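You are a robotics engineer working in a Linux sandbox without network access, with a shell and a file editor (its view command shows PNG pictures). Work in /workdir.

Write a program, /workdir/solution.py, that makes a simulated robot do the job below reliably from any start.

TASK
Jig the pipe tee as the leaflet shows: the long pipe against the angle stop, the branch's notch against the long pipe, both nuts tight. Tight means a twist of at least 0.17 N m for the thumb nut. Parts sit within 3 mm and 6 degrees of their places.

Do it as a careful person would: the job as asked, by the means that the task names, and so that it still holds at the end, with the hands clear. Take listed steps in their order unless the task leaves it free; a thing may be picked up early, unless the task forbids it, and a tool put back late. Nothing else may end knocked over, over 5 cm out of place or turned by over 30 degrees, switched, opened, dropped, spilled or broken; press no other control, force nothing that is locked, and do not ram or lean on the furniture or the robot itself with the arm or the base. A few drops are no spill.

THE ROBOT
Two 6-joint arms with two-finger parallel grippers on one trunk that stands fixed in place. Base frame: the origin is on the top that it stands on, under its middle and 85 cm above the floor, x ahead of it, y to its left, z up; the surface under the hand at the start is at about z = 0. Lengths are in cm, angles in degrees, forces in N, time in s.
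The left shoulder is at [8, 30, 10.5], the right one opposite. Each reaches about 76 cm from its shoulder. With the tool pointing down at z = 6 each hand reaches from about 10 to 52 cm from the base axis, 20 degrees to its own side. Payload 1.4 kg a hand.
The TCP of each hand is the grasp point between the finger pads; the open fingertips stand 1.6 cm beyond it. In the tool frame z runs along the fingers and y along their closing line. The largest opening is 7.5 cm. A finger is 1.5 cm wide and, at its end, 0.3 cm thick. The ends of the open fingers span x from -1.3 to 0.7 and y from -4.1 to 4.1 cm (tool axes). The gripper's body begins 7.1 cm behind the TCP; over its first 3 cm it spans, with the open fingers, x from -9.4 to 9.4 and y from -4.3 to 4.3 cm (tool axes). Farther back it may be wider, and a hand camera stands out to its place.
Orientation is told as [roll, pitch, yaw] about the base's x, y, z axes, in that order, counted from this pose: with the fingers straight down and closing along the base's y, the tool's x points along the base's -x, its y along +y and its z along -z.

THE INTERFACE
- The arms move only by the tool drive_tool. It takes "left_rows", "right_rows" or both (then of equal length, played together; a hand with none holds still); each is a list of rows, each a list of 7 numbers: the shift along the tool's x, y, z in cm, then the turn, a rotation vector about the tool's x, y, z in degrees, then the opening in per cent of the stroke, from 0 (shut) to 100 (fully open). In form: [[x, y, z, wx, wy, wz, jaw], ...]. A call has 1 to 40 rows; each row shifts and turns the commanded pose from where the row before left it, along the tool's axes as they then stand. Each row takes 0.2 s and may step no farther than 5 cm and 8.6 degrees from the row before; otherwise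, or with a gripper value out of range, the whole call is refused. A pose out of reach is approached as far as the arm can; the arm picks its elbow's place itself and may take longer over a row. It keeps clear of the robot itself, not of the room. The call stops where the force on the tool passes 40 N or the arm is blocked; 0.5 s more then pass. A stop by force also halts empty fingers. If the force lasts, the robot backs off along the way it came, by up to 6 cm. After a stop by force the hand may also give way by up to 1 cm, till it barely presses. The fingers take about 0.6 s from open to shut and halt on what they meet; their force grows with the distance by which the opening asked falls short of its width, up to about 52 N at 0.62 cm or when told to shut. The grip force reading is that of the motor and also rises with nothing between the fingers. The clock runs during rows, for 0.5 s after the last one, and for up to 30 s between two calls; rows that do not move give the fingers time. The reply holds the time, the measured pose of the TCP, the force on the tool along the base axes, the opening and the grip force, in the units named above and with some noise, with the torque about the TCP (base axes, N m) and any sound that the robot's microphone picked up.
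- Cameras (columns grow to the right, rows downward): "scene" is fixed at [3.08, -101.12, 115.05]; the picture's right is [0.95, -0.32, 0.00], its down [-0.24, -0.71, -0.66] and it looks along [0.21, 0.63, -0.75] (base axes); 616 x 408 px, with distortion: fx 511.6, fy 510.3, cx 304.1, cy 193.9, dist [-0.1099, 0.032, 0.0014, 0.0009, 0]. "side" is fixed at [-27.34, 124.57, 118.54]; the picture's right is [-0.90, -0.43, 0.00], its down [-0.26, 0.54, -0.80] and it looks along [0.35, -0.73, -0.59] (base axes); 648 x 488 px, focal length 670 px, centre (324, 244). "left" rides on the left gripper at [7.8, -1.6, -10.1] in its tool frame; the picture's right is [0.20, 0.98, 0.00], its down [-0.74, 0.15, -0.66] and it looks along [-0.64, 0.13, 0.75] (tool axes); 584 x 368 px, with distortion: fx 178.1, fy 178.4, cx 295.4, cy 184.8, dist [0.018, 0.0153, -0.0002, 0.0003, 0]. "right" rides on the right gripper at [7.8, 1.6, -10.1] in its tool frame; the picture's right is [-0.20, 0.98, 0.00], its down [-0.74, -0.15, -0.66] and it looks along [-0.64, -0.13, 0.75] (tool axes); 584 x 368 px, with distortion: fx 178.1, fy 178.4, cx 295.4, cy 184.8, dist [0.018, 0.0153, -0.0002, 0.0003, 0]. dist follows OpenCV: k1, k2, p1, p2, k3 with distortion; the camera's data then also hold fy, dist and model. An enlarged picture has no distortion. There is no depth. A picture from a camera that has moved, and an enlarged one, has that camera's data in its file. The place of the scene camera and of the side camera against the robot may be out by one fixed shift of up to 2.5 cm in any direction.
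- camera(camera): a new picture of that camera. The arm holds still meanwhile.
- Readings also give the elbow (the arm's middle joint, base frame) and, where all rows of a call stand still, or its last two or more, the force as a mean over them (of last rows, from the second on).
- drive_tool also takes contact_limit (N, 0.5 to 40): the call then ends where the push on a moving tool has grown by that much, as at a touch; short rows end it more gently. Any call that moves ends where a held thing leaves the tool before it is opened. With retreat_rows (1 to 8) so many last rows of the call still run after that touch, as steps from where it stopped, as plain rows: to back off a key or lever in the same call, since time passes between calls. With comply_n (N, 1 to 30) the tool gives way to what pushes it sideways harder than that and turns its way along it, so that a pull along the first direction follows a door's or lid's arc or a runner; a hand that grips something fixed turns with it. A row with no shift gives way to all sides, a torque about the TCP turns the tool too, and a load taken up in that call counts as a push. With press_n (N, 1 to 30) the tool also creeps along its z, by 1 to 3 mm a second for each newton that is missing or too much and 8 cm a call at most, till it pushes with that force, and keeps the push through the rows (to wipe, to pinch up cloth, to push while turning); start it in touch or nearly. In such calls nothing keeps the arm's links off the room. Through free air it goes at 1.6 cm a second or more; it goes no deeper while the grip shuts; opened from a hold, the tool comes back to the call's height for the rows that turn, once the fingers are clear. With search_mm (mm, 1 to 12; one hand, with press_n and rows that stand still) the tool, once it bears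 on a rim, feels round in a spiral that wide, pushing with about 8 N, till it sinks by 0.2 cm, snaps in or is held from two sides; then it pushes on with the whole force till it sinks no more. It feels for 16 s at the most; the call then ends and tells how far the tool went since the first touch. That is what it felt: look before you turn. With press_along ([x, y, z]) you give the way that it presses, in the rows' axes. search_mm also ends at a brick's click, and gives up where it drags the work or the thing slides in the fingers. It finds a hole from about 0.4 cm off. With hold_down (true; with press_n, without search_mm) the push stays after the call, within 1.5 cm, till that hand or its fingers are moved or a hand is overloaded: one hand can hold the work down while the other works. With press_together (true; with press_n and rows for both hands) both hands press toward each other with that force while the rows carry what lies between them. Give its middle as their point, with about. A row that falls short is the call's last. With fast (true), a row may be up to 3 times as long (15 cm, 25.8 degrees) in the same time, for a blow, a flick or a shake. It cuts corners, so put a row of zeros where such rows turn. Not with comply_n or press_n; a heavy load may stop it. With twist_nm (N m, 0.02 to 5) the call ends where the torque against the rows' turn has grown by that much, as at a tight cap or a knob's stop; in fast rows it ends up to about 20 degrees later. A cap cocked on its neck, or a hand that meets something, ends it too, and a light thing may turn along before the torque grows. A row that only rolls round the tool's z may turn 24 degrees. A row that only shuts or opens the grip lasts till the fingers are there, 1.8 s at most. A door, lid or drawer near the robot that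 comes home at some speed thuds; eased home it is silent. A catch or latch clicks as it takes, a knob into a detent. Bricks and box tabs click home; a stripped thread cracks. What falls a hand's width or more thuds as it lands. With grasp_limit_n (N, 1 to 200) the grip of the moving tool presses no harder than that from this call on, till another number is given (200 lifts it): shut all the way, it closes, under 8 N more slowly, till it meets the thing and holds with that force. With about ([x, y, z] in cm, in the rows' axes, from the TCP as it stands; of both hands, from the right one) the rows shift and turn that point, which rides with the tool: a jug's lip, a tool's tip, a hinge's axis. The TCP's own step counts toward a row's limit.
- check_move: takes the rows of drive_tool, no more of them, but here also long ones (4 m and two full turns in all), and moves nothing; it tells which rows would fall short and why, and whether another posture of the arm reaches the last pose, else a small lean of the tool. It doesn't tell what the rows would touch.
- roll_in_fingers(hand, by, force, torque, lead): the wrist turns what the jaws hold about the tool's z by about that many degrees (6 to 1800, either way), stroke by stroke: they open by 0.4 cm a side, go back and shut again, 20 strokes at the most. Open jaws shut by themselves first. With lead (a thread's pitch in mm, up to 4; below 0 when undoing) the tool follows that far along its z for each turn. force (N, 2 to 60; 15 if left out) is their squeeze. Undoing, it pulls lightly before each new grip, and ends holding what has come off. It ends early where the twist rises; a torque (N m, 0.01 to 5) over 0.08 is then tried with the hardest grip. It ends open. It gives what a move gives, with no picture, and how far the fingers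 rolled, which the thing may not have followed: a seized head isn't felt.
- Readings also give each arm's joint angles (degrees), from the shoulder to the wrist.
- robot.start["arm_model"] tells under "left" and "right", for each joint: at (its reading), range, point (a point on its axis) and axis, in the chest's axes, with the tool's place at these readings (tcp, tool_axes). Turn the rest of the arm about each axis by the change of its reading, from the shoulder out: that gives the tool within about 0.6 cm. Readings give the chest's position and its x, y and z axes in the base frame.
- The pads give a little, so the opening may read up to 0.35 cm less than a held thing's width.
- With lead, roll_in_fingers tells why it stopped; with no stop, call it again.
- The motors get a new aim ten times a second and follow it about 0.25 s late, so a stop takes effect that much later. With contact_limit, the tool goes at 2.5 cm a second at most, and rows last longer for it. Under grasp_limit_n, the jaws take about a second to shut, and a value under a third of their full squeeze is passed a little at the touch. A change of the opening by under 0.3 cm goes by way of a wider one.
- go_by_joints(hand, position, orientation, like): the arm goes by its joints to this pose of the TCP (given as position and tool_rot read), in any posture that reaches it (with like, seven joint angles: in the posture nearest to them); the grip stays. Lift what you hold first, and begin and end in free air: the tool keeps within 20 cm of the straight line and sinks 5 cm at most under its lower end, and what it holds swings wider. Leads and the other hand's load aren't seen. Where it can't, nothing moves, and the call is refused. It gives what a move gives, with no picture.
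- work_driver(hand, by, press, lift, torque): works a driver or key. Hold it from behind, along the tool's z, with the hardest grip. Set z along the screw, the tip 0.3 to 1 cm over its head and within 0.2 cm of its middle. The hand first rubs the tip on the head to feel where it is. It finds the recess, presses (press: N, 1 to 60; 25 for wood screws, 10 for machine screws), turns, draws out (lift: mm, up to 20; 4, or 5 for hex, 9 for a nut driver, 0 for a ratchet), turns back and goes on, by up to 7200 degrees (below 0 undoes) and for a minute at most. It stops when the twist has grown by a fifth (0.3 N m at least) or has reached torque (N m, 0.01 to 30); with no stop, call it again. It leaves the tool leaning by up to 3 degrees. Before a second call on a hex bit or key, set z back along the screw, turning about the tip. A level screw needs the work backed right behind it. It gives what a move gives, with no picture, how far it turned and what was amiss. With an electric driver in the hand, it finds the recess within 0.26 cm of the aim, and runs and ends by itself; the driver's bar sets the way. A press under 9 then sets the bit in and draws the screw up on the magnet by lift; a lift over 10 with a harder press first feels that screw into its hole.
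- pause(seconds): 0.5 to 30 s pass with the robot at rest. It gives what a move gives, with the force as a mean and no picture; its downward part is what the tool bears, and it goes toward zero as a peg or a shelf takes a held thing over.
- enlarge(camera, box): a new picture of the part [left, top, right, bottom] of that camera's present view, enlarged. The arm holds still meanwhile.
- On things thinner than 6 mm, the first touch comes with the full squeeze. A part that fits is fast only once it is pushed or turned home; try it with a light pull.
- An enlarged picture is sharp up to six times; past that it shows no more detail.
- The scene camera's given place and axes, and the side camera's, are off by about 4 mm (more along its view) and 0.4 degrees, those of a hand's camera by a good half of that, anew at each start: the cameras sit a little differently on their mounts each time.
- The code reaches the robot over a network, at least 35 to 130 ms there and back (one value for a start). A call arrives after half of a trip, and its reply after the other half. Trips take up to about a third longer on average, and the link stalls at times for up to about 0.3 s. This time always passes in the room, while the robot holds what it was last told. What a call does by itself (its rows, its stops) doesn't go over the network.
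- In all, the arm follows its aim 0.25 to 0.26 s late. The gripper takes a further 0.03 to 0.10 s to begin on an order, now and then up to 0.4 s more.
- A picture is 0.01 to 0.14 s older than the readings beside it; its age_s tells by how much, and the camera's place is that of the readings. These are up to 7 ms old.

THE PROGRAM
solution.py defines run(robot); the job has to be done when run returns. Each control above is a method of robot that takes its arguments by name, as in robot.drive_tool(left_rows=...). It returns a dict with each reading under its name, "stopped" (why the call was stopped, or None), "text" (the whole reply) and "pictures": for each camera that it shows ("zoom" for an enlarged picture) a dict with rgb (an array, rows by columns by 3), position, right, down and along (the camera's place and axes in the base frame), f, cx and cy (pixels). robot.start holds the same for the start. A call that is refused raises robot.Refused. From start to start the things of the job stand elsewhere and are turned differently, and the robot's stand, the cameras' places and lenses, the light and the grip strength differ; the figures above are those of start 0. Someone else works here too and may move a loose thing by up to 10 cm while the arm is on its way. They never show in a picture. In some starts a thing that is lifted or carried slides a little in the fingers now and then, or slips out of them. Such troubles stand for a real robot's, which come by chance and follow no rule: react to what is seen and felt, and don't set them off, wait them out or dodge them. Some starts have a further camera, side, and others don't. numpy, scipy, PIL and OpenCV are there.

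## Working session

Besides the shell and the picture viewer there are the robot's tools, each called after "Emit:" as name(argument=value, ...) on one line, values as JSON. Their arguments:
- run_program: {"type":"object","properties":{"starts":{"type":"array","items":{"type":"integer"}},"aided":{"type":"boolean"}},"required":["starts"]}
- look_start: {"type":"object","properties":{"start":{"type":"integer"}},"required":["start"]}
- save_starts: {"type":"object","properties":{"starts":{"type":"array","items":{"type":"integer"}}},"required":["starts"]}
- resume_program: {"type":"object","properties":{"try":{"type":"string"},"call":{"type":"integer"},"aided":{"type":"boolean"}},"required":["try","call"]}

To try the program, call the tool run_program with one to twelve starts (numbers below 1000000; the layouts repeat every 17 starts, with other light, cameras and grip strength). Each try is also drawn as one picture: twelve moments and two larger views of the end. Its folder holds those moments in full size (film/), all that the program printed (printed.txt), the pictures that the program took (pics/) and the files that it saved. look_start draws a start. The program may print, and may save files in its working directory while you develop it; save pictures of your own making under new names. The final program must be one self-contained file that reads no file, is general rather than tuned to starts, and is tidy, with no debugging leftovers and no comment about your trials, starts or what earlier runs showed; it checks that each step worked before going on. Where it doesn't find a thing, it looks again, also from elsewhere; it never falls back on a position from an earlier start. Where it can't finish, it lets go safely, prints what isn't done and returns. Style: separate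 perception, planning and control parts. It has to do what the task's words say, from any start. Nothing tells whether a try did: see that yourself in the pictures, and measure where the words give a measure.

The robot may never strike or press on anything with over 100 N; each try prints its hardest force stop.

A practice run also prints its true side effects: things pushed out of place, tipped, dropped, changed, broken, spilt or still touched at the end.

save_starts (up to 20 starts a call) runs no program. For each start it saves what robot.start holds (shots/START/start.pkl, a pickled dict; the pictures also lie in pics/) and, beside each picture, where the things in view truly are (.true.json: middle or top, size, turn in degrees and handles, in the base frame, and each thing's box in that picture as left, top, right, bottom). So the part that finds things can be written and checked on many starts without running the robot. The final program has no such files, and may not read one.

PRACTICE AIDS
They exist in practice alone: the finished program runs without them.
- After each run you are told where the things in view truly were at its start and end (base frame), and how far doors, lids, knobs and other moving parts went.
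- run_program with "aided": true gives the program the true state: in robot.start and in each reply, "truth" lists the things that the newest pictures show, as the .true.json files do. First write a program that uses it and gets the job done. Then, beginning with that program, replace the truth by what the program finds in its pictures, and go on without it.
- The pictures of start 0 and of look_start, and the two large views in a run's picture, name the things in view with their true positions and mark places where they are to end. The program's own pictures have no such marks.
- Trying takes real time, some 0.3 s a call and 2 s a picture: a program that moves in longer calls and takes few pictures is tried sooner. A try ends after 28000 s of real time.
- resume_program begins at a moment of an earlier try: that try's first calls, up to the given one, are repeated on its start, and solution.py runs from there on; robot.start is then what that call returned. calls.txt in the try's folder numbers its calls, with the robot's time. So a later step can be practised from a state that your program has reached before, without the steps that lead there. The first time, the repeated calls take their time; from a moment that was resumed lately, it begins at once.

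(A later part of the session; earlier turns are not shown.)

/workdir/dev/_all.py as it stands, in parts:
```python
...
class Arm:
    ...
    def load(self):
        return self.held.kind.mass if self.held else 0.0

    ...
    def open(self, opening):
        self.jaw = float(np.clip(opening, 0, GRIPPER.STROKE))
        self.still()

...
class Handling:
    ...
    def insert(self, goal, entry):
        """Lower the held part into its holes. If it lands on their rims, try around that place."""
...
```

```bash
cd /workdir; cat src/j_skills.py
```

```text
class Handling:
    """Takes a part up and puts it down with one arm, by sight and by touch."""

    def __init__(self, arm, scene, part):
        self.arm, self.scene, self.part, self.kind = arm, scene, part, part.kind

    def locate(self, on_plate=False, prior=LYING):
        """Look at the part where it lies; gives the view."""
        arm, part = self.arm, self.part
        view = arm.look(self.kind.region(part.pose, 5.0 if on_plate else 2.0))
        view = on_plate and arm.sight_plate(self.scene, view) or view
        merit, pose = follow_loose(view, self.scene, part, prior)
        if merit < self.kind.convincing:
            raise Lost(part)
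        part.pose = pose
        return view

    def study(self):
        """Look at the ends of a pipe, which the views from close by do not show."""
        arm, part = self.arm, self.part
        views = []
        for side in (-1, 1):
            outward = side * part.pose[:3, 2]
            end = part.middle + (self.kind.shape.corners[:, 2].max() - 1.0) * outward
            for view in arm.tour(self.scene, end + lattice(*[(-2.2, 2.2)] * 3), 1, 0, (10, 19), outward + Z):
                if self.scene.over_plate(part.middle, 4):
                    arm.sight_plate(self.scene, arm.look(apply(self.scene.plate, PLATE.points)))
                views.append(view.placed(arm.camera))
        merit, pose = study_pipe(views, self.scene, part)
        if merit < self.kind.convincing:
            raise Lost(part)
        part.pose = pose

    def inspect(self):
        """Go and look whether a part that has been seated is still there."""
        if self.kind.is_pipe:
            return self.study()
        for _ in self.arm.tour(self.scene, self.kind.region(self.part.pose, 0.0), 1):
            self.locate(True)

    def regard(self, with_plate):
        """Look how the part sits in the fingers, and where the plate is from there."""
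        arm = self.arm
        region = self.kind.region(arm.tool @ arm.hold, 1.0)
        if with_plate:
            region = np.r_[region, ring(7, PLATE_HEIGHT, *arm.tool[:2, 3], count=8)]
        view = arm.look(region)
        view = with_plate and arm.sight_plate(self.scene, view) or view
        merit, pose = follow_held(view, self.scene, self.part, arm.tool, arm.hold)
        if merit > self.kind.convincing:
            arm.hold = inverse(arm.tool) @ pose
        self.part.pose = arm.tool @ arm.hold

    def standoff(self, grasp):
        """The shift that takes the fingertips from a grasp to just clear of the part."""
        tool = self.part.pose @ grasp
        way = approach_line(tool)
        reach = (apply(self.part.pose, self.kind.shape.corners) - apply(tool, GRIPPER.END * Z)) @ way
        return min(reach.max() + 0.8, 4.5) * way

    def take(self, stance):
        arm, part = self.arm, self.part
        part.pose, part.step = self.kind.nearest(part.pose, stance.pose), None
        standoff = self.standoff(stance.grasp)
        arm.visit(self.scene, raised(arm, moved(part.pose @ stance.grasp, standoff), 2.5))
        arm.open(stance.opening)
        views = []
        for _ in range(2):
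            views.append(self.locate())
            if len(views) > 1 and not self.kind.is_pipe:
                part.pose = triangulate(views, self.scene, part)
            distance, angle = gap(part.pose @ stance.grasp, stance.pose @ stance.grasp)
            if distance > 1.5 or angle > 12:
                raise Trouble(f"the {self.kind.name} lies otherwise than planned")
            arm.alight(moved(part.pose @ stance.grasp, standoff), unit(standoff), 0.1)
        if arm.feel(part.pose @ stance.grasp, 7) > 0.3:
            raise Trouble(f"the fingers met something on their way around the {self.kind.name}")
        if not self.kind.is_pipe:
            part.pose = triangulate(views + [arm.look(self.kind.region(part.pose, 1.0))], self.scene, part)
        note("at grasp", difference(part.pose @ stance.grasp, arm.tool) / [1, 1, 1, DEG, DEG, DEG])
        if not arm.shut(stance.width):
            raise Trouble(f"the fingers did not close on the {self.kind.name} as they should")
        slid = apply(inverse(arm.tool) @ part.pose, stance.grasp[:3, 3])
        arm.held, arm.hold = part, shift(slid[0], 0, slid[2]) @ stance.hold
        arm.line(moved(arm.tool, stance.rise * Z), 0.5)
        self.regard(False)

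    def shove(self, tool, stroke):
        """Push the part along with the shut fingertips, from a pose behind it."""
        arm, back = self.arm, -tool[:3, 2]
        arm.visit(self.scene, raised(arm, moved(tool, 4 * back), 3))
        arm.open(0.05)
        arm.alight(moved(tool, 3.2 * back), back, 0.15)
        if arm.feel(tool, 7) < 0.5:
            arm.feel(moved(tool, stroke), 12)
            self.part.pose = moved(self.part.pose, (arm.tool - tool)[:3, 3] * [1, 1, 0])
        arm.line(moved(arm.tool, 4 * back - 0.5 * unit(stroke)), 0.6)

    def hover(self, goal, height):
        """Bring the held part exactly over a pose."""
        arm, above = self.arm, moved(goal, height * Z)
        arm.visit(self.scene, raised(arm, above @ inverse(arm.hold), 1.6))
        for turn in range(5):
            self.regard(True)
            miss = difference(above, self.part.pose)
            note("hover", miss / [1, 1, 1, DEG, DEG, DEG])
            slack = 1.0 if turn < 3 else 2.5
            if turn and norm(miss[:2]) < 0.1 * slack and abs(miss[2]) < 0.5 and norm(miss[3:]) < slack * DEG:
                if arm.misses > 1:
                    raise Trouble("the fixture plate is not where it was")
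                return
            if arm.solve(above @ inverse(arm.hold))[1] < 1:
                raise Trouble(f"the {self.kind.name} has slid too far in the fingers")
            arm.alight(above @ inverse(arm.hold))
        raise Trouble(f"the {self.kind.name} does not come to its place")

    def lower(self, goal, beyond=0.35):
        """Lower the held part to a pose and a little beyond; gives its height over the pose when it bears."""
        arm = self.arm
        arm.feel(moved(arm.tool, ((goal - arm.tool @ arm.hold)[2, 3] - beyond) * Z), 7)
        return (arm.tool @ arm.hold - goal)[2, 3]

    def lower_at(self, goal, height):
        """Lift the held part off what it bears on, bring it over a pose, and lower it again."""
        arm = self.arm
        arm.line(moved(arm.tool, max(height + 0.3 - (arm.tool @ arm.hold - goal)[2, 3], 0.4) * Z), 0.3)
        arm.alight(moved(goal, (height + 0.3) * Z) @ inverse(arm.hold), Z, 0.05)
        return self.lower(goal)

    def gauge(self, excess):
        """The held part bears on something while it seems to be higher by an excess. The camera tells least along its
        line of sight, so that is where it has been misjudged."""
        arm = self.arm
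        sight = unit(self.part.middle - arm.camera[:3, 3])
        if abs(excess) > 0.9:
            raise Trouble(f"the {self.kind.name} met something on its way down")
        error = np.r_[sight[:2] * np.clip(excess / sight[2], -0.45, 0.45), excess]
        arm.hold = inverse(arm.tool) @ moved(arm.tool @ arm.hold, -error)
        note("gauge", error)

    def insert(self, goal, entry):
        """Lower the held part into its holes. If it lands on their rims, try around that place."""
        along = unit((self.part.middle - self.arm.camera[:3, 3]) * [1, 1, 0])
        across, home = np.cross(Z, along), 0.3 if self.kind is NUT else 0.6
        if self.kind is NUT:  # it sinks so little that the height of the stud's tip has to be felt first
            height = self.lower_at(moved(goal, 0.6 * across), entry + 0.5)
            if height < -0.25:
                raise Trouble("the stud is not where it should be")
        else:
            height = self.lower(goal)
            note("lowered", height)
            if height < home:
                return
        self.gauge(height - entry)
        height = entry
        for ahead, aside in ((0, 0), (1, 0), (-1, 0), (0, 1), (0, -1), (2, 0), (-2, 0), (1, 1), (-1, -1), (1, -1), (-1, 1)):
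            height = self.lower_at(moved(goal, 0.16 * (ahead * along + aside * across)), max(height, entry))
            note("lowered", height)
            if height < home:
                return
        raise Trouble(f"the {self.kind.name} does not go home")

    def slide(self, goal, way):
        """Slide the held pipe along its vee blocks until it touches."""
        arm = self.arm
        arm.line(moved(arm.tool, 0.25 * Z), 0.15)
        stalls = 0
        for _ in range(7):
            left = (goal - arm.tool @ arm.hold)[:3, 3] @ way
            arm.line(moved(arm.tool, (max(left, 0) + 0.5) * way), 0.3, contact_limit=3 + 5 * self.kind.mass + 2 * stalls)
            now = (goal - arm.tool @ arm.hold)[:3, 3] @ way
            note("slide", "%.2f %.2f" % (left, now), arm.reading("contact_force"), (arm.tool @ arm.hold - goal)[2, 3])
            stalls += now > left - 0.1
            if stalls > (2 if now > 0.4 else 0) or now < -self.kind.mass * 2:
                break
        self.lower(goal, 0.2)

    def release(self, opening):
        arm, part = self.arm, self.part
        part.pose = arm.tool @ arm.hold
        standoff = self.standoff(inverse(arm.hold))
        arm.open(opening)
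        arm.still(2)
        arm.held = None
        arm.line(moved(arm.tool, standoff), 0.6)

    def pull_free(self):
        """Lift the held part a little; if it is stuck, leave it where it is."""
        arm = self.arm
        if all(arm.line(moved(arm.tool, 1.5 * Z), 0.3, contact_limit=14) for _ in range(2)):
            self.release(arm.reading("opening") + 1.2)
            self.locate(True)

    def put(self, stance, step):
        """Put the held part down on its way, or seat it for a step."""
        arm, part = self.arm, self.part
        if stance.use == "take":
            self.hover(stance.pose, 0.8)
            if self.lower(stance.pose) > 0.7:
                raise Trouble(f"the {self.kind.name} met something on its way down")
        else:
            slide = self.scene.plate[:3, :3] @ step.slide
            self.hover(moved(stance.pose, -slide), step.entry + 0.7)
            self.insert(moved(stance.pose, -slide), step.entry)
            if slide.any():
                self.slide(stance.pose, unit(slide))
        self.release(stance.opening)
        if self.kind.is_pipe:
            self.study()
        elif stance.use == "seat":
            part.pose = stance.pose
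            self.locate(True, SEATED)
        else:
            self.locate(True)
        note("put", difference(stance.pose, self.kind.nearest(part.pose, stance.pose)) / [1, 1, 1, DEG, DEG, DEG])
        if stance.use == "seat":
            if not step.fits(self.scene.plate, part.pose):
                raise Trouble(f"{step.name} does not sit right")
            part.pose, part.step = stance.pose, step


class Screwing:
    """Turns a nut that sits on its stud, stroke by stroke, with the hand as upright over it as the wrist allows."""

    WIDTH, OPENING = 2.48, 3.9
    STEP = 8.0   # degrees a row
    TWIST = 0.3  # N m: well over the 0.17 that counts as tight, since the joints' friction blurs the reading

    def __init__(self, arms, scene, nut):
        self.scene, self.nut = scene, nut
        self.foot = moved(scene.plate @ nut.step.seat, (CLAMP_HEIGHT - THREAD_HEIGHT) * Z)  # where it meets the clamp
        choices = list(itertools.product(arms, (0, 10, 20), (0, 2, 4, 6)))
        merits = [min(self.adopt(arm, pitch, tilt), 170) + 30 * (not arm.parked) - pitch - 8 * tilt - 99 * (self.span < 60)
                  for arm, pitch, tilt in choices]
        self.adopt(*choices[np.argmax(merits)])
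        note("screwing", self.arm.hand, choices[np.argmax(merits)][1:], self.first, self.last)

    def adopt(self, arm, pitch, tilt):
        """Choose the arm, its hand's pitch about the closing line and its tilt outward (degrees); gives through how
        wide an angle it can then turn."""
        self.arm, self.tilt = arm, outward_tilt(arm, self.foot, tilt)
        self.grasp = frame(TOOL_DOWN, 1.05 * Z) @ spin(Y, -pitch) @ shift(z=-1.05)
        angles = np.arange(0, 720, 3.0)
        labels, count = ndimage.label(arm.solve(self.tool(angles, 0.4))[1] > 3)
        widest = angles[labels == 1 + np.argmax(np.bincount(labels)[1:])] if count else [0.0]
        self.first, self.last = widest[0], widest[-1]
        return self.span

    @property
    def span(self):
        return self.last - self.first

    @property
    def height(self):
        """Of the nut above the clamp."""
        return (self.nut.pose - self.foot)[2, 3]

    def tool(self, angle, lift=0.0):
        """The hand's pose at the nut, turned clockwise by so many degrees."""
        nut = moved(self.foot, (max(self.height, 0) + lift) * Z)
        return swung(nut @ spin(Z, -np.asarray(angle)) @ self.grasp, apply(nut, NUT.middle), self.tilt)

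    def angle(self, near):
        turn = -angle_about(Z, self.tool(near)[:3, 0], self.arm.tool[:3, 0]) / DEG
        return near + turn

    def measure(self):
        """Look how far down the nut has come. One that has been turned cannot have got away."""
        arm = self.arm
        view = arm.look(np.r_[NUT.region(self.nut.pose, 1.0), ring(8, PLATE_HEIGHT, *self.foot[:2, 3], count=8)])
        view = arm.sight_plate(self.scene, view) or view
        merit, pose = follow_loose(view, self.scene, self.nut, prior_information((0.03, 0.03, 0.3, 0.3, 0.3, 0.3)))
        note("nut height", self.height, (pose - self.foot)[2, 3])
        if merit > NUT.convincing and norm((pose - self.foot)[:2, 3]) < 1.0:
            return (pose - self.foot)[2, 3]
        if self.height > THREAD_HEIGHT - CLAMP_HEIGHT - LEAD / 2:
            raise Lost(self.nut)
        return self.height

    def __enter__(self):
        """Bring the open fingers around the nut."""
        arm, angles = self.arm, np.linspace(self.first, self.last, 20)
        middle = angles[np.argmax(arm.solve(self.tool(angles, 1.5))[1])]
        if self.span < 30:
            raise Trouble("no hand can turn the nut")
        arm.visit(self.scene, raised(arm, self.tool(middle, 1.6), 1.5))
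        arm.open(self.OPENING)
        seen = self.measure()
        if seen < self.height - 0.4:
            self.nut.pose = moved(self.foot, max(seen, 0) * Z)
        arm.alight(arm.forward(raised(arm, self.tool(middle), 1.4)), Z, 0.1)
        if arm.feel(self.tool(middle), 7) > 0.3:
            raise Trouble("the fingers met something on their way around the nut")
        self.at = middle
        return self

    def __exit__(self, failure, *_):
        if not failure:
            self.arm.line(self.arm.forward(raised(self.arm, self.arm.tool, 2.5)), 0.6)

    def swing(self, goal, step, sink=0.0, **options):
        """Turn the hand to an angle, by so many degrees a row; tells whether that was stopped."""
        angles = np.linspace(self.at, goal, int(np.ceil(abs(goal - self.at) / step)) + 2)[1:]
        stopped = self.arm.drive(moved(self.tool(angles), -np.outer(np.linspace(0, sink, len(angles)), Z)), **options)
        self.at = self.angle((self.at + goal) / 2)
        return bool(stopped)

    def stroke(self, most, grip, twist, step):
        """Take the nut afresh and turn it by up to so many degrees; gives how far, and whether it resisted."""
        arm, start = self.arm, max(self.last - most, self.first)
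        if self.at > start + 5:
            self.swing(start, self.STEP)
        if not arm.shut(self.WIDTH, grip):
            raise Trouble("the fingers did not close on the nut as they should")
        start, goal = self.at, min(self.at + most, self.last)
        resisted = self.swing(goal, step, 0.05 + LEAD * (goal - start) / 360, twist_nm=twist)
        note("stroke", "%.0f" % (self.at - start), resisted, "h %.2f" % self.height, arm.reading("moment"), arm.reading("contact_force"), (arm.tool - self.tool(self.at))[:3, 3])
        self.nut.pose = moved(self.nut.pose, -LEAD * (self.at - start) / 360 * Z)
        arm.open(self.OPENING)
        return self.at - start, resisted

    def run_down(self):
        """Spin the nut down until it is about to meet the clamp, which one nut alone would tip."""
        for _ in range(3):
            for _ in range(60):
                if self.height < 0.005:
                    break
                turned, resisted = self.stroke(self.height / LEAD * 360, 15, 0.15, self.STEP)
                if resisted and turned < 20:
                    break
            seen = self.measure()
            self.nut.pose = moved(self.foot, (seen > 0.25) * (seen - 0.08) * Z)
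            if seen <= 0.25:
                return
        raise Trouble("a nut does not run down its stud")

    def tighten(self, most):
        """Turn the nut, by at most so many degrees a stroke, until it twice withstands the twist without giving."""
        firm = 0
        for _ in range(24):
            turned, resisted = self.stroke(most, 50, self.TWIST, 3.5 if not firm else 2.0)
            firm = firm + 1 if resisted and (not firm or turned < 25) else int(resisted)
            if firm >= 2:
                return
            most = 60 if resisted else most
        raise Trouble("a nut does not get tight")
```

```bash
cd /workdir; cat src/k_job.py; cat dev/lg dev/lt; grep CREEP -r runs/028_start87/*.txt | head -30 | cut -c1-220
```

```text
# ============================================================================
# The job
# ============================================================================

class Job:
    MOST_ATTEMPTS = 30  # at one piece of the work, counting each carry and each recovery

    def __init__(self, robot):
        self.done = set()
        self.link = Link(robot)
        self.arms = [Arm(self.link, hand) for hand in HANDS]
        self.arms[0].partner, self.arms[1].partner = self.arms[::-1]
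        self.scene = Scene(shift(200, 0, PLATE_HEIGHT))

    @property
    def workers(self):
        """The arms that have been calibrated."""
        return [arm for arm in self.arms if arm.calibrated]

    def look_out(self, arm, heading):
        """A wide view from high up; the heading counts in degrees towards the arm's own side."""
        arm.visit(self.scene, tucked(arm, np.sign(arm.kinematics.base[1]) * heading * DEG))
        return arm.look()

    def find_fixture(self):
        """Look round until two views agree on the plate's place."""
        seen = []
        for arm, heading in itertools.product(self.arms, (-15, -45, 15, 45)):
            plate = find_plate(self.look_out(arm, heading), arm.tool)
            if plate is not None:
                for other in seen:
                    other = min(other @ HALF_TURNS, key=lambda pose: gap(pose, plate)[1])
                    distance, angle = gap(plate, other)
                    if distance < 3.5 and angle < 10:
                        self.scene = Scene(nudge(plate, difference(other, plate) / 2))
                        return True
                seen.append(plate)
        raise Trouble("the fixture plate is not to be seen")

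    def plate_views(self, arm, count, seed):
        """Go and see the plate from several sides; gives the views that show it."""
        targets = apply(self.scene.plate, lattice(np.linspace(-11, 11, 4), np.linspace(-16, 16, 6), [0]))
        views = [arm.sight_plate(self.scene, view) for view in arm.tour(self.scene, targets, count, seed, (15, 20))]
        return [view for view in views if view]

    def calibrate(self, arm):
        """Learn an arm's errors from pictures of the plate, anew if too few of them agree; gives these."""
        for seed in (0, 3):
            arm.calibration, arm.calibrated, views = Calibration(arm.kinematics), False, []
            for turn in range(3):
                views += self.plate_views(arm, 6 - len(views), seed + turn) if len(views) < 6 else []
            if len(views) >= 4:
                arm.calibrated = True
                return views
        return []

    def survey(self, centre, count, reach=16.0, seed=0):
        """Views of the table around a point, by the arm that is nearest."""
        arm = min(self.workers, key=lambda arm: norm(arm.calibration.base - centre))
        steps = np.linspace(-reach, reach, 7)
        return list(arm.tour(self.scene, centre * [1, 1, 0] + lattice(steps, steps, [2.5]), count, seed))

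    def missing(self, kind):
        return sum(step.kind is kind for step in STEPS) - sum(part.kind is kind for part in self.scene.parts)

    def detect(self, views, low, high, fallen=False):
        """Add the missing parts that the views show within the bounds; gives the places of doubtful ones."""
        kinds = [kind for kind in KINDS if self.missing(kind)]
        note("detect", views, low, high, kinds)
        hull = Hull(views, low, high, {kind.colour for kind in kinds}, self.scene.slabs())
        doubtful = []
        for kind in kinds:
            parts, places = find_parts(views, hull, kind, self.missing(kind), self.scene, fallen)
            self.scene.parts += parts
            doubtful += sorted(places, key=lambda item: -item[0])[:self.missing(kind)]
        note("parts", [(part.kind.name[:4], part.middle.round(1)) for part in self.scene.parts if part.kind in kinds])
        return [place for _, place in doubtful]

    def search(self, places, seed=0):
        """Look around these places, then all over the work area and beyond it, until no part is missing.
        Wherever something doubtful shows, take a closer look."""
        corners = np.concatenate([slab.corners for slab in self.scene.slabs()])
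        low, high = corners.min(0), corners.max(0)
        start = places[0] if places else self.scene.plate[:3, 3]
        patches = lattice([low[0] + 1, high[0] - 4, high[0] + 14], np.linspace(low[1], high[1], 5), [0])
        patches = sorted(patches, key=lambda patch: norm(patch - start) + 30 * (patch[0] > high[0]))
        seen = []
        for centre in list(places) + patches:
            for reach in (12.0, 4.0):
                if not any(map(self.missing, KINDS)):
                    return
                views = self.survey(centre, 4, reach, seed + len(seen))
                doubtful = self.detect(views, centre - reach - 9, centre + reach + 9, True) if views else []
                doubtful = [place for place in doubtful if all(norm(place - other) > 3 for other in seen)]
                if not doubtful:
                    break
                centre = doubtful[0]
                seen += [centre] * (reach > 4)

    def take_stock(self):
        """Calibrate the arms that can work at the plate, and find the boards and the parts."""
        scene, views = self.scene, []
        for arm in self.arms[::-1] if self.arms[0].parked else self.arms:
            if norm(arm.kinematics.base - scene.plate[:3, 3]) < 62:
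                close = self.calibrate(arm)
                if close:
                    scene.plate = orient_plate(close, scene.plate) if not views else scene.plate
                    views += close + [self.look_out(arm, heading) for heading in (-50, 0, 50)]
        if not self.workers:
            raise Trouble("the fixture plate is not seen clearly enough")
        middle = scene.plate[:3, 3]
        scene.boards = find_boards(views, middle - (30, 60, 0), middle + (30, 60, 0))
        for board in sorted(scene.boards, key=lambda board: board[1, 3]):
            views += self.survey(board[:3, 3], 4)
        corners = np.concatenate([slab.corners for slab in scene.slabs()])
        low, high = corners.min(0) - 12, corners.max(0) + 12
        scene.boards = find_boards(views, low, high)
        self.search(self.detect(views, low, high))
        return True

    def seated(self, step):
        return next((part for part in self.scene.parts if part.step is step), None)

    def nearest_worker(self, part):
        return min(self.workers, key=lambda arm: norm(arm.calibration.base - part.middle))

    def candidates(self, kind):
        """The loose parts of a kind, the nearest first. Those on the plate, where they are in the way, come alone."""
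        parts = [part for part in self.scene.parts if part.kind is kind and not part.step]
        parts = [part for part in parts if self.scene.over_plate(part.middle, 1.0)] or parts
        return sorted(parts, key=lambda part: norm(part.middle - self.scene.plate[:3, 3]))

    def dislodge(self, parts, step, setbacks):
        """No hand can take these parts: push one to a better place, or else doubt what has been seen of them."""
        if setbacks:
            part = parts[setbacks % len(parts)]
            Handling(self.nearest_worker(part), self.scene, part).inspect()
            plan = plan_shove(self.workers, self.scene, part, setbacks)
            note("shove", plan and (plan[0].hand, plan[1][:3, 3], plan[1][:3, 2], plan[2]))
            if plan:
                Handling(plan[0], self.scene, part).shove(*plan[1:])
                raise Lost(part, how="had to be pushed to a better place")
        places = np.array([apply(self.scene.plate, step.seat[:3, 3])] + [part.middle for part in parts])
        near = [part for part in self.scene.parts if not part.step and norm(places - part.middle).min() < 14]
        raise Lost(*parts, *(part for part in near if part not in parts), how="seems to be out of reach")

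    def advance(self, step, setbacks):
        """Make one carry towards a step; tells whether the step is done."""
        if self.seated(step):
            return True
        holder = next((arm for arm in self.arms if arm.held), None)
        if holder and holder.held.kind is not step.kind:
            self.let_go(holder)
            return False
        parts = [holder.held] if holder else self.candidates(step.kind)
        if not parts:
            self.search([], setbacks)
            raise Trouble(f"no {step.kind.name} was in sight")
        if step.kind.is_pipe and not holder:
            Handling(self.nearest_worker(parts[0]), self.scene, parts[0]).study()
        for part in parts:
            if not holder and step.fits(self.scene.plate, part.pose):
                part.pose, part.step = self.scene.plate @ step.seat, step
                return True
        cost, stances, part = np.inf, [], None
        for candidate in parts:
            plan = (*plan_carry(self.workers, self.scene, candidate, step, setbacks), candidate)
            cost, stances, part = plan if plan[0] < cost else (cost, stances, part)
            if cost < 8.0 and not setbacks:
                break
        if not stances:
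            if not holder:
                self.dislodge(parts, step, setbacks)
            self.let_go(holder)
            raise Trouble(f"the hands cannot get the {step.kind.name} to its place")
        handling = Handling(stances[0].arm, self.scene, part)
        if not holder:
            handling.take(stances[0])
        handling.put(stances[1], step)
        return part.step is step

    def fit_nut(self, step, setbacks):
        """Put a nut on its stud and run it down; tells whether that is done."""
        if not self.advance(step, setbacks):
            return False
        with Screwing(self.workers, self.scene, self.seated(step)) as screwing:
            screwing.run_down()
        return True

    def tighten(self, step, most):
        with Screwing(self.workers, self.scene, self.seated(step)) as screwing:
            screwing.tighten(most)
        return True

    def recheck(self, kind):
        """See that a seated part which nothing holds has stayed in place; if not, its step is open again."""
        part = next((part for part in self.scene.parts if part.kind is kind and part.step), None)
        if part:
            step, part.step = part.step, None
            self.done.discard(f"setting {step.name}")
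            Handling(self.nearest_worker(part), self.scene, part).inspect()
            if step.fits(self.scene.plate, part.pose):
                part.pose, part.step = self.scene.plate @ step.seat, step
        return bool(part and part.step)

    def let_go(self, arm):
        """Lower what a hand holds until it bears on something, and open the fingers."""
        handling = Handling(arm, self.scene, arm.held)
        lowest = apply(arm.tool @ arm.hold, arm.held.kind.shape.corners)[:, 2].min()
        arm.feel(moved(arm.tool, -(lowest + 0.3) * Z), 7)
        handling.release(arm.reading("opening") + 1.5)

    def back_off(self):
        """Draw the working hand back from whatever it touches."""
        for arm in self.arms:
            if not arm.parked:
                if arm.held:
                    Handling(arm, self.scene, arm.held).pull_free()
                elif arm.jaw == 0:
                    arm.open(arm.reading("opening") + 1.2)
                arm.line(arm.forward(raised(arm, arm.tool, 3.5)), 0.6)

    def recover(self, trouble, setbacks):
        """Get clear, see that the plate is in place, find what has been lost, and look at what it may have struck."""
        if isinstance(trouble, Lost):
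            self.scene.parts = [part for part in self.scene.parts if part not in trouble.parts]
            self.done -= {f"setting {part.step.name}" for part in trouble.parts if part.step}
        if isinstance(trouble, Bumped) and Space(self.scene, self.arms[0]).excursion(trouble.point[None]) > 3:
            self.scene.furniture.append(drum(4, 0, max(trouble.point[2], 1), *trouble.point[:2]))
        self.back_off()
        for arm in self.workers:
            if arm.misses and not arm.parked:
                self.plate_views(arm, 2, setbacks)
        if isinstance(trouble, Lost):
            self.search([part.middle for part in trouble.parts], setbacks)
        if isinstance(trouble, Dropped) and self.scene.over_plate(trouble.parts[0].middle, 5):
            seated = [part.kind for part in self.scene.parts if part.step]
            for kind, holder in ((STOP, PIN), (LONG_PIPE, CLAMP)):
                if holder not in seated:
                    self.recheck(kind)

    def tasks(self):
        """The work in the leaflet's order: for each piece its name and an attempt, which is given the number of
        setbacks so far and tells whether the piece is done."""
        first_nut, second_nut = STEPS[-2:]
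        return {"finding the fixture": lambda _: self.find_fixture(), "finding the parts": lambda _: self.take_stock(),
                **{f"setting {step.name}": functools.partial(self.fit_nut if step.kind is NUT else self.advance, step)
                   for step in STEPS},
                "tightening the second nut": lambda _: self.tighten(second_nut, 240),
                "tightening the first nut": lambda _: self.tighten(first_nut, 90),
                "checking the branch": lambda _: self.recheck(BRANCH)}

    def work(self):
        """Make attempts at the first piece of work that is open until none is; gives the names of those left undone."""
        tasks, attempts, setbacks, trouble = self.tasks(), collections.Counter(), collections.Counter(), None
        while True:
            undone = [name for name in tasks if name not in self.done]
            name = undone[0] if undone else None
            if not undone or attempts[name] >= self.MOST_ATTEMPTS:
                return undone
            attempts[name] += 1
            try:
                if trouble:
                    self.recover(trouble, setbacks[name])
                    trouble = None
                    continue
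                note("step", name)
                if tasks[name](setbacks[name]):
                    self.done.add(name)
                    note("done", name)
            except Trouble as new_trouble:
                trouble = new_trouble
                setbacks[name] += 1
                print(f"While {name}: {trouble}.")
                note("trouble", trouble)

    def withdraw(self):
        """Leave the hands empty and clear of the work."""
        for arm in self.arms * 2:
            try:
                if arm.held:
                    self.let_go(arm)
                arm.park(self.scene)
            except Trouble as trouble:
                print(f"While drawing back the {arm.hand} arm: {trouble}.")


def run(robot):
    job = Job(robot)
    undone = job.work()
    print(f"Giving up. Not done: {', '.join(undone)}." if undone else "The tee is jigged and both nuts are tight.")
    job.withdraw()
#!/bin/bash
# lg RUN [pattern to drop]
f=/workdir/runs/$1/log.txt
if grep -q "STATE stock" $f; then grep -A100000 "STATE stock" $f; else cat $f; fi | grep -v "${2:-alight\|guess}" | sed 's/np.float64//g; s/  */ /g; s/\[ /[/g; s/ [0-9]*r\]/]/' | cut -c1-${W:-170}
#!/bin/bash
# lt RUN from to [drop]: log between two sim times
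awk -v a=$2 -v b=$3 '{ if (match($0,/^\[[0-9]+ [0-9]+s/)) { split($0,x," "); t=x[2]+0 } if (t>=a && t<=b) print }' /workdir/runs/$1/log.txt | grep -v "${4:-alight\|plate \|STATE\|step \|done }" | sed 's/np.float64//g; s/array//g; s/  */ /g; s/\[ /[/g; s/ [0-9]*r\]/]/; s/(\[/[/g; s/\])/]/g' | cut -c1-${W:-150}
runs/028_start87/log.txt:[291 584s 936r] CREEP [([30.7, 1.0, 6.6], [4.8, 8.3], None)]
runs/028_start87/log.txt:[302 689s 1014r] CREEP [([30.7, 1.0, 6.6], [4.8, 8.3], None)]
runs/028_start87/log.txt:[313 795s 1099r] CREEP [([30.7, 1.0, 6.6], [4.8, 8.3], None)]
runs/028_start87/log.txt:[324 901s 1182r] CREEP [([30.7, 1.0, 6.6], [4.8, 8.3], None)]
runs/028_start87/log.txt:[335 1007s 1275r] CREEP [([30.7, 1.0, 6.6], [4.8, 8.3], None)]
runs/028_start87/log.txt:[346 1113s 1360r] CREEP [([30.7, 1.0, 6.6], [4.8, 8.3], None)]
runs/028_start87/log.txt:[359 1280s 1492r] CREEP [([30.7, 1.0, 6.6], [4.8, 8.3], None)]
runs/028_start87/log.txt:[372 1447s 1618r] CREEP [([30.7, 1.0, 6.6], [4.8, 8.3], None)]
runs/028_start87/log.txt:[385 1615s 1750r] CREEP [([30.7, 1.0, 6.6], [4.8, 8.3], None)]
runs/028_start87/log.txt:[398 1782s 1857r] CREEP [([30.7, 1.0, 6.6], [4.8, 8.3], None)]
runs/028_start87/log.txt:[411 1948s 1973r] CREEP [([30.7, 1.0, 6.6], [4.8, 8.3], None)]
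runs/028_start87/log.txt:[424 2115s 2085r] CREEP [([30.7, 1.0, 6.6], [4.8, 8.3], None)]
```

```bash
cd /workdir; grep -n "study\|CREEP" runs/028_start87/log.txt | cut -c1-200 | tail -28; cat dev/hooks.py
```

```text
261:[210 359s 680r] study long pipe sup 0.56 n 233 [ 26.76 -26.89   2.81] axis [-0.99 -0.14 -0.02] x [-0.02 -0.    1.  ] [0.56 0.39]
293:[240 403s 744r] study long pipe sup 0.65 n 246 [37.35 -3.34  6.59] axis [-0.02 -1.   -0.  ] x [ 0.24 -0.   -0.97] [0.65 0.3 ]
298:[244 412s 760r] study branch pipe sup 0.73 n 292 [ 34.   -35.51   3.4 ] axis [ 0.99  0.15 -0.  ] x [-0.01  0.05  1.  ] [0.73 0.73 0.73 0.59 0.52 0.51]
333:[277 461s 839r] study branch pipe sup 0.68 n 226 [30.53 -1.09  6.62] axis [ 1.   -0.01 -0.  ] x [-0.   -0.04 -1.  ] [0.68 0.68 0.68 0.66 0.59 0.59]
340:[289 575s 930r] study branch pipe sup 0.54 n 240 [30.54 -1.12  6.65] axis [ 1.   -0.01 -0.  ] x [-0.   -0.07 -1.  ] [0.54 0.53 0.52 0.51 0.5  0.5 ]
342:[291 584s 936r] CREEP [([30.7, 1.0, 6.6], [4.8, 8.3], None)]
345:[300 682s 1008r] study branch pipe sup 0.57 n 233 [30.53 -1.09  6.62] axis [ 1.   -0.01 -0.  ] x [-0.   -0.05 -1.  ] [0.57 0.57 0.57 0.56 0.56 0.51]
347:[302 689s 1014r] CREEP [([30.7, 1.0, 6.6], [4.8, 8.3], None)]
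350:[311 787s 1092r] study branch pipe sup 0.57 n 233 [30.53 -1.09  6.61] axis [ 1.   -0.01 -0.  ] x [-0.   -0.04 -1.  ] [0.57 0.57 0.57 0.57 0.57 0.52]
352:[313 795s 1099r] CREEP [([30.7, 1.0, 6.6], [4.8, 8.3], None)]
355:[322 893s 1175r] study branch pipe sup 0.58 n 225 [30.53 -1.08  6.62] axis [ 1.   -0.01 -0.  ] x [-0.   -0.04 -1.  ] [0.58 0.58 0.58 0.58 0.57 0.52]
357:[324 901s 1182r] CREEP [([30.7, 1.0, 6.6], [4.8, 8.3], None)]
360:[333 999s 1268r] study branch pipe sup 0.59 n 232 [30.53 -1.08  6.63] axis [ 1.   -0.01 -0.  ] x [0.   0.05 1.  ] [0.59 0.59 0.59 0.58 0.53 0.52]
362:[335 1007s 1275r] CREEP [([30.7, 1.0, 6.6], [4.8, 8.3], None)]
365:[344 1105s 1354r] study branch pipe sup 0.53 n 234 [30.55 -1.09  6.65] axis [ 1.   -0.01  0.  ] x [-0.    0.04  1.  ] [0.53 0.53 0.53 0.52 0.52 0.52]
367:[346 1113s 1360r] CREEP [([30.7, 1.0, 6.6], [4.8, 8.3], None)]
370:[357 1272s 1486r] study branch pipe sup 0.58 n 231 [30.53 -1.08  6.62] axis [ 1.   -0.01 -0.  ] x [0.   0.05 1.  ] [0.58 0.58 0.58 0.57 0.57 0.51]
372:[359 1280s 1492r] CREEP [([30.7, 1.0, 6.6], [4.8, 8.3], None)]
375:[370 1439s 1611r] study branch pipe sup 0.62 n 220 [30.54 -1.1   6.61] axis [ 1.   -0.01 -0.  ] x [-0.   -0.04 -1.  ] [0.62 0.61 0.61 0.61 0.54 0.54]
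377:[372 1447s 1618r] CREEP [([30.7, 1.0, 6.6], [4.8, 8.3], None)]
380:[383 1606s 1741r] study branch pipe sup 0.59 n 230 [30.54 -1.09  6.6 ] axis [ 1.   -0.01 -0.  ] x [0.   0.05 1.  ] [0.59 0.59 0.59 0.58 0.52 0.52]
382:[385 1615s 1750r] CREEP [([30.7, 1.0, 6.6], [4.8, 8.3], None)]
385:[396 1774s 1851r] study branch pipe sup 0.62 n 232 [30.55 -1.09  6.61] axis [ 1.   -0.02 -0.  ] x [0.   0.03 1.  ] [0.62 0.62 0.62 0.62 0.55 0.54]
387:[398 1782s 1857r] CREEP [([30.7, 1.0, 6.6], [4.8, 8.3], None)]
390:[409 1941s 1967r] study branch pipe sup 0.58 n 231 [30.53 -1.09  6.6 ] axis [ 1.   -0.01 -0.  ] x [0.   0.04 1.  ] [0.58 0.58 0.58 0.57 0.57 0.51]
392:[411 1948s 1973r] CREEP [([30.7, 1.0, 6.6], [4.8, 8.3], None)]
395:[422 2107s 2078r] study branch pipe sup 0.59 n 234 [30.54 -1.09  6.62] axis [ 1.   -0.01 -0.  ] x [0.   0.04 1.  ] [0.59 0.59 0.58 0.58 0.57 0.57]
397:[424 2115s 2085r] CREEP [([30.7, 1.0, 6.6], [4.8, 8.3], None)]
"""development wrapper: logs calls, saves views"""
import json,os,sys,time,pickle,traceback,importlib.util,glob
import numpy as np, cv2
cv2.setNumThreads(1)
np.set_printoptions(precision=2,suppress=True,linewidth=170)
class Stop(Exception): pass
def load():
    import types
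    src=''.join(open(f).read() for f in sorted(glob.glob('/workdir/src/[a-z]_*.py')))
    m=types.ModuleType('_all');m.__file__='_src.py';m.note=lambda *a:None;open('_src.py','w').write(src);sys.modules['_all']=m;exec(compile(src,'_src.py','exec'),m.__dict__);return m
def pack(v):
    return dict(rgb=cv2.imencode('.png',v.raw)[1],focal=v.focal,centre=v.centre,pose=v.pose,riders=[s.corners for s in v.riders],valid=np.packbits(v.valid>.5),size=v.size)
def install(S,robot):
    L=dict(notes=[],calls=[],f=open('log.txt','w'),t0=time.time(),n=0)
    def log(*a): print(f"[{L['n']} {L.get('t',0):.0f}s {time.time()-L['t0']:.0f}r]",*a,file=L['f'],flush=True)
    L['log']=log
    L['y0']={0:-9,1:6,2:1,3:-9,4:-9,5:21,6:-4,7:11,8:-9,9:1,10:31,11:-9,12:-9,13:1,14:6,15:-9,16:41}[int(os.getcwd().split('start')[-1])%17] if 'start' in os.getcwd() else None
    call0=S.Link.call
    def call(self,control,**k):
        r=call0(self,control,**k);L['n']+=1;L['t']=self.readings['time_s']
        if 'time_s' in r: L['lastmove']=L['n']
        if r.get('stopped') and 'as much as was asked' not in r['stopped']: log('   stopped:',control,r['stopped'][:230])
        if r.get('truth'): L['truth']=r['truth']
        if control=='drive_tool' and not r.get('stopped') and ('out of reach' in r['text'] or 'sound' in r['text']): log('   text:',[l[:160] for l in r['text'].split('\n') if 'out of reach' in l or 'sound' in l])
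        L['calls'].append((control,k,{a:b for a,b in r.items() if a!='pictures'}))
        return r
    S.Link.call=call
    init0=S.View.__init__
    def init(self,picture,*a,**k):
        init0(self,picture,*a,**k);self.call=L['n']
    S.View.__init__=init
    def note(what,*a):
        if what=='plate':
            arm,view,fit=a;plate=L['job'].scene.plate;t=arm.tool;d=S.difference(plate@S.inverse(fit.pose)@t,t)
            log('plate',arm.hand,'sup %.2f n %d'%(fit.support,fit.count),d[:3],d[3:]/S.DEG)
            L['notes'].append(('plate',meta(view),fit.pose,fit.support))
        elif what=='part':
            label,kind,view,pose,fit=a;d=S.difference(fit.pose,pose)
            log(label,kind,'sup %.2f n %d'%(fit.support,fit.count),fit.pose[:3,3],'d',d[:3],d[3:]/S.DEG)
            truth_line(kind,fit.pose)
            L['notes'].append(('part',meta(view),fit.pose,fit.support,kind.name,label,pose))
        elif what=='study':
            kind,views,pose,fit,fits=a
            log('study',kind,'sup %.2f n %d'%(fit.support,fit.count),fit.pose[:3,3],'axis',fit.pose[:3,2],'x',fit.pose[:3,0],np.array(sorted([f.support for f in fits])[::-3][:6]))
            truth_line(kind,fit.pose);L['notes'].append(('study',meta(views[0]),[meta(v) for v in views],kind.name,pose,fit.pose,L['job'].scene.plate))
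        elif what=='trouble':
            log(what,*a);L['troubles']=L.get('troubles',0)+1
            if L['troubles']>json.load(open('/workdir/dev/cfg.json')).get('troubles',3): raise RuntimeError('too many troubles')
        elif what=='done':
            L['troubles']=0;save_state(S,L['job'],L,'stock' if a[0]=='finding the parts' else a[0])
            if a[0]==L.get('until'): raise Stop()
        elif what=='detect':
            views,low,high,kinds=a;sc=L['job'].scene
            L['notes'].append(('detect',dict(call=-views[-1].call),[meta(v) for v in views],low,high,[k.name for k in kinds],sc.plate,sc.boards,[(p.kind.name,p.pose) for p in sc.parts]))
            for k in kinds:
                tr=[t for t in L.get('truth',[]) if t['name'].endswith(k.name)]
                if tr and len(kinds)<4: log('   truly',k,[(S.apply(sc.plate@S.shift(-32.5,-L['y0'],-3),np.array(t['centre'])).round(1).tolist(),t['yaw'],t['tilt']) for t in tr])
        elif what=='fixed': L['notes'].append(('fixed',meta(a[1])))
        else: log(what,*a)
    def truth_line(kind,pose):
        tr=[t for t in L.get('truth',[]) if t['name'].endswith(kind.name)];y0=L.get('y0')
        if tr and y0 is not None:
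            m=S.apply(S.shift(32.5,y0,3)@S.inverse(L['job'].scene.plate)@pose,kind.middle);t=min(tr,key=lambda t:S.norm(m-t['centre']))
            L['f'].write('        err %s true %s yaw %s tilt %s\n'%(m-t['centre'],np.array(t['centre'])-[32.5,y0,3],t['yaw'],t['tilt']))
    def meta(v): return dict(call=v.call,pose=v.pose,riders=[s.corners for s in v.riders])
    L['meta']=meta
    S.note=note
    return L

def save_state(S,job,L,tag):
    class P(pickle.Pickler):
        def persistent_id(s,o):
            if isinstance(o,(S.Kind,S.Step)): return o.name
    d=dict(start={k:v for k,v in L['start'].items() if k!='truth'},scene=job.scene,arms=[{k:v for k,v in a.__dict__.items() if k not in('link','partner','view')} for a in job.arms],
           extra={k:v for k,v in job.__dict__.items() if k not in('link','arms','scene')})
    P(open(f"state_{job.link.readings['time_s']:.2f}.pkl",'wb')).dump(d);L['log']('STATE',tag,'resume at',L.get('lastmove'))
def load_state(S,robot,path=None):
    class U(pickle.Unpickler):
        def persistent_load(s,n): return [o for o in S.KINDS+S.STEPS if o.name==n][0]
    f=path or sorted(glob.glob(f"/workdir/runs/*_start{os.getcwd().split('start')[-1]}/state_{robot.start['time_s']:.2f}.pkl"))[-1]
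    d=U(open(f,'rb')).load()
    class R: start=d['start']
    job=S.Job(R);job.link.robot=robot;job.link.readings.update(robot.start);job.scene=d['scene'];job.__dict__.update(d['extra'])
    for a,x in zip(job.arms,d['arms']): a.__dict__.update(x)
    return job,d['start']
```

```bash
cd /workdir; grep -n "DROPPING long" runs/028_start84/log.txt runs/028_start97/log.txt; grep -n "DROPPING branch" runs/028_start8[46]/log.txt runs/028_start98/log.txt
```

```text
runs/028_start84/log.txt:457:[354 621s 1075r] DROPPING long pipe [37.3  37.77 17.58]
runs/028_start97/log.txt:696:[570 963s 1534r] DROPPING long pipe [ 36.33 -19.36  15.88]
runs/028_start84/log.txt:1004:[828 1725s 2805r] DROPPING branch pipe [26.14 41.09 13.17]
runs/028_start86/log.txt:519:[456 847s 1299r] DROPPING branch pipe [26.07  5.11 13.19]
runs/028_start98/log.txt:468:[408 725s 1135r] DROPPING branch pipe [ 33.34 -15.67  14.58]
```

```bash
cd /workdir; cat > dev/roll.py <<'E'
import pickle,sys,glob,os,numpy as np
sys.path.insert(0,'/workdir/dev')
for r in sorted(sum([glob.glob('/workdir/runs/'+a) for a in sys.argv[1:]],[])):
    try: d=pickle.load(open(r+'/out.pkl','rb'))
    except Exception as e: print(r,e);continue
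    out=[];t=0;last=None
    for c,k,rep in d['calls']:
        t=rep.get('time_s',t)
        for x in rep.get('truth') or []:
            if 'branch' in x['name'] and abs(x['centre'][2]-6.6)<0.15 and abs(x['centre'][0]-30.6)<0.4:
                key=(x['centre'][0],tuple(x['foot_top_z']))
                if key!=last: out.append('%d:%.1f,%.1f-%.1f'%(t,key[0],*key[1]));last=key
    rolls=['%.1f'%np.degrees(np.arctan(n[5][1,0]/n[5][2,0])) for n in d['notes'] if n[0]=='study' and 'branch' in n[3] and n[5][2,3]>6]
    print(os.path.basename(r),'end %d'%t,' '.join(out[-7:]),rolls)
E
python dev/roll.py '027*' '028_start9*' '028_start87' 2>&1 | cut -c1-260
```

```text
027_start70 end 1419 739:30.5,4.8-8.5 741:30.6,4.8-8.4 744:30.6,4.9-8.3 858:30.6,4.8-8.3 1011:30.6,4.8-8.4 1285:30.6,4.7-8.4 ['1.8', '15.4', '5.8', '6.1']
027_start72 end 1330 558:30.7,4.9-8.4 559:30.7,4.9-8.6 560:30.7,4.9-8.4 561:30.7,4.9-8.3 739:30.7,4.8-8.3 1090:30.7,4.8-8.4 1189:30.6,4.8-8.4 ['1.8', '5.5']
027_start75 end 1164 519:30.7,4.9-8.3 520:30.7,4.9-8.5 522:30.7,4.9-8.3 739:30.7,4.8-8.3 995:30.7,4.8-8.4 1103:30.6,4.8-8.4 ['-1.3', '-4.5']
027_start77 end 1241 515:30.7,4.9-8.5 517:30.7,4.9-8.4 518:30.7,4.9-8.3 813:30.7,4.8-8.3 1059:30.7,4.8-8.4 1167:30.6,4.8-8.4 ['-0.6', '-4.2']
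027_start79 end 1161 598:30.6,4.7-8.5 599:30.5,4.7-8.5 602:30.5,4.7-8.4 ['-5.6', '-5.2']
027_start81 end 527  []
027_start82 end 1157 465:30.3,4.8-8.4 467:30.7,4.9-8.3 468:30.6,4.9-8.3 657:30.6,4.8-8.3 852:30.6,4.8-8.4 1121:30.6,4.7-8.4 ['-1.6', '-5.0']
027_start83 end 1855 646:30.3,4.7-8.6 647:30.7,4.9-8.3 648:30.7,4.9-8.5 649:30.7,4.8-8.4 910:30.7,4.7-8.4 1626:30.6,4.7-8.4 ['9.8', '4.3', '6.4']
027_start85 end 1126 546:30.7,4.9-8.5 550:30.7,4.8-8.4 939:30.7,4.7-8.4 989:30.6,4.7-8.4 ['3.6', '6.1']
028_start87 end 2114 446:30.6,4.9-8.4 447:30.7,4.8-8.5 450:30.7,4.8-8.3 ['2.4', '4.0', '2.7', '2.5', '2.2', '2.8', '2.3', '2.6', '2.6', '2.7', '1.9', '2.2', '2.4']
028_start90 end 1965 1672:30.4,4.8-8.4 1675:30.6,4.8-8.4 1678:30.6,4.8-8.3 ['-2.0', '-2.5']
028_start91 end 1581 1336:30.6,4.9-8.4 1337:30.6,4.9-8.6 1338:30.6,4.9-8.5 1339:30.6,4.8-8.4 ['3.2', '2.7']
028_start93 end 1868 1236:30.6,4.9-8.3 1237:30.7,4.9-8.3 ['0.4', '0.5']
028_start95 end 922 722:30.6,4.8-8.4 723:30.6,4.9-8.3 724:30.7,4.8-8.5 725:30.7,4.8-8.4 726:30.7,4.9-8.3 806:30.7,4.8-8.3 ['2.0', '2.5']
028_start97 end 3012  []
028_start98 end 1851 1294:30.7,4.9-8.5 1297:30.7,4.9-8.3 1790:30.7,4.8-8.3 ['-0.5', '-16.1', '-1.7', '-1.6']
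```

```bash
cd /workdir; python - <<'E'
import pickle,numpy as np
for r in ('027_start83','027_start79','028_start93','027_start85'):
    d=pickle.load(open('runs/%s/out.pkl'%r,'rb'));last=None
    for c,k,rep in d['calls']:
        for x in rep.get('truth') or []:
            if 'branch' in x['name']: last=x
    print(r,last)
E
ls runs/027_start83/pics | tail -5; ls runs/027_start83; cat runs/027_start83/pics/$(ls runs/027_start83/pics | grep json | tail -1) | head -c 1500
```

```text
027_start83 {'name': 'notched branch pipe', 'centre': [30.6, -9.0, 6.6], 'size': [3.4, 3.4, 11.8], 'yaw': -90.0, 'tilt': 90, 'foot_top_z': [4.7, 8.4]}
027_start79 {'name': 'notched branch pipe', 'centre': [30.5, -9.0, 6.6], 'size': [3.4, 3.4, 11.8], 'yaw': -90.0, 'tilt': 90, 'foot_top_z': [4.7, 8.4]}
028_start93 {'name': 'notched branch pipe', 'centre': [30.7, -9.0, 6.6], 'size': [3.4, 3.4, 11.8], 'yaw': -90.0, 'tilt': 90, 'foot_top_z': [4.9, 8.3]}
027_start85 {'name': 'notched branch pipe', 'centre': [30.6, -9.0, 6.6], 'size': [3.4, 3.4, 11.8], 'yaw': -90.0, 'tilt': 90, 'foot_top_z': [4.7, 8.4]}
968_zoom.png
972_zoom.json
972_zoom.png
993_zoom.json
993_zoom.png
_src.py
calls.txt
film
film.png
log.txt
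out.pkl
pics
printed.txt
solution.py
state_15.90.pkl
state_1733.90.pkl
state_1794.80.pkl
state_1836.90.pkl
state_1844.50.pkl
state_233.90.pkl
state_308.50.pkl
state_339.70.pkl
state_376.00.pkl
state_412.10.pkl
state_490.90.pkl
state_533.90.pkl
state_602.20.pkl
state_675.20.pkl
state_721.60.pkl
state_920.50.pkl
{"position": [34.46, -8.06, 24.88], "right": [0.9977, -0.0278, 0.0614], "down": [-0.0615, -0.7482, 0.6606], "along": [0.0276, -0.6629, -0.7482], "f": 445.5, "cx": 290.6, "cy": 394.3, "age_s": 0.025}
```

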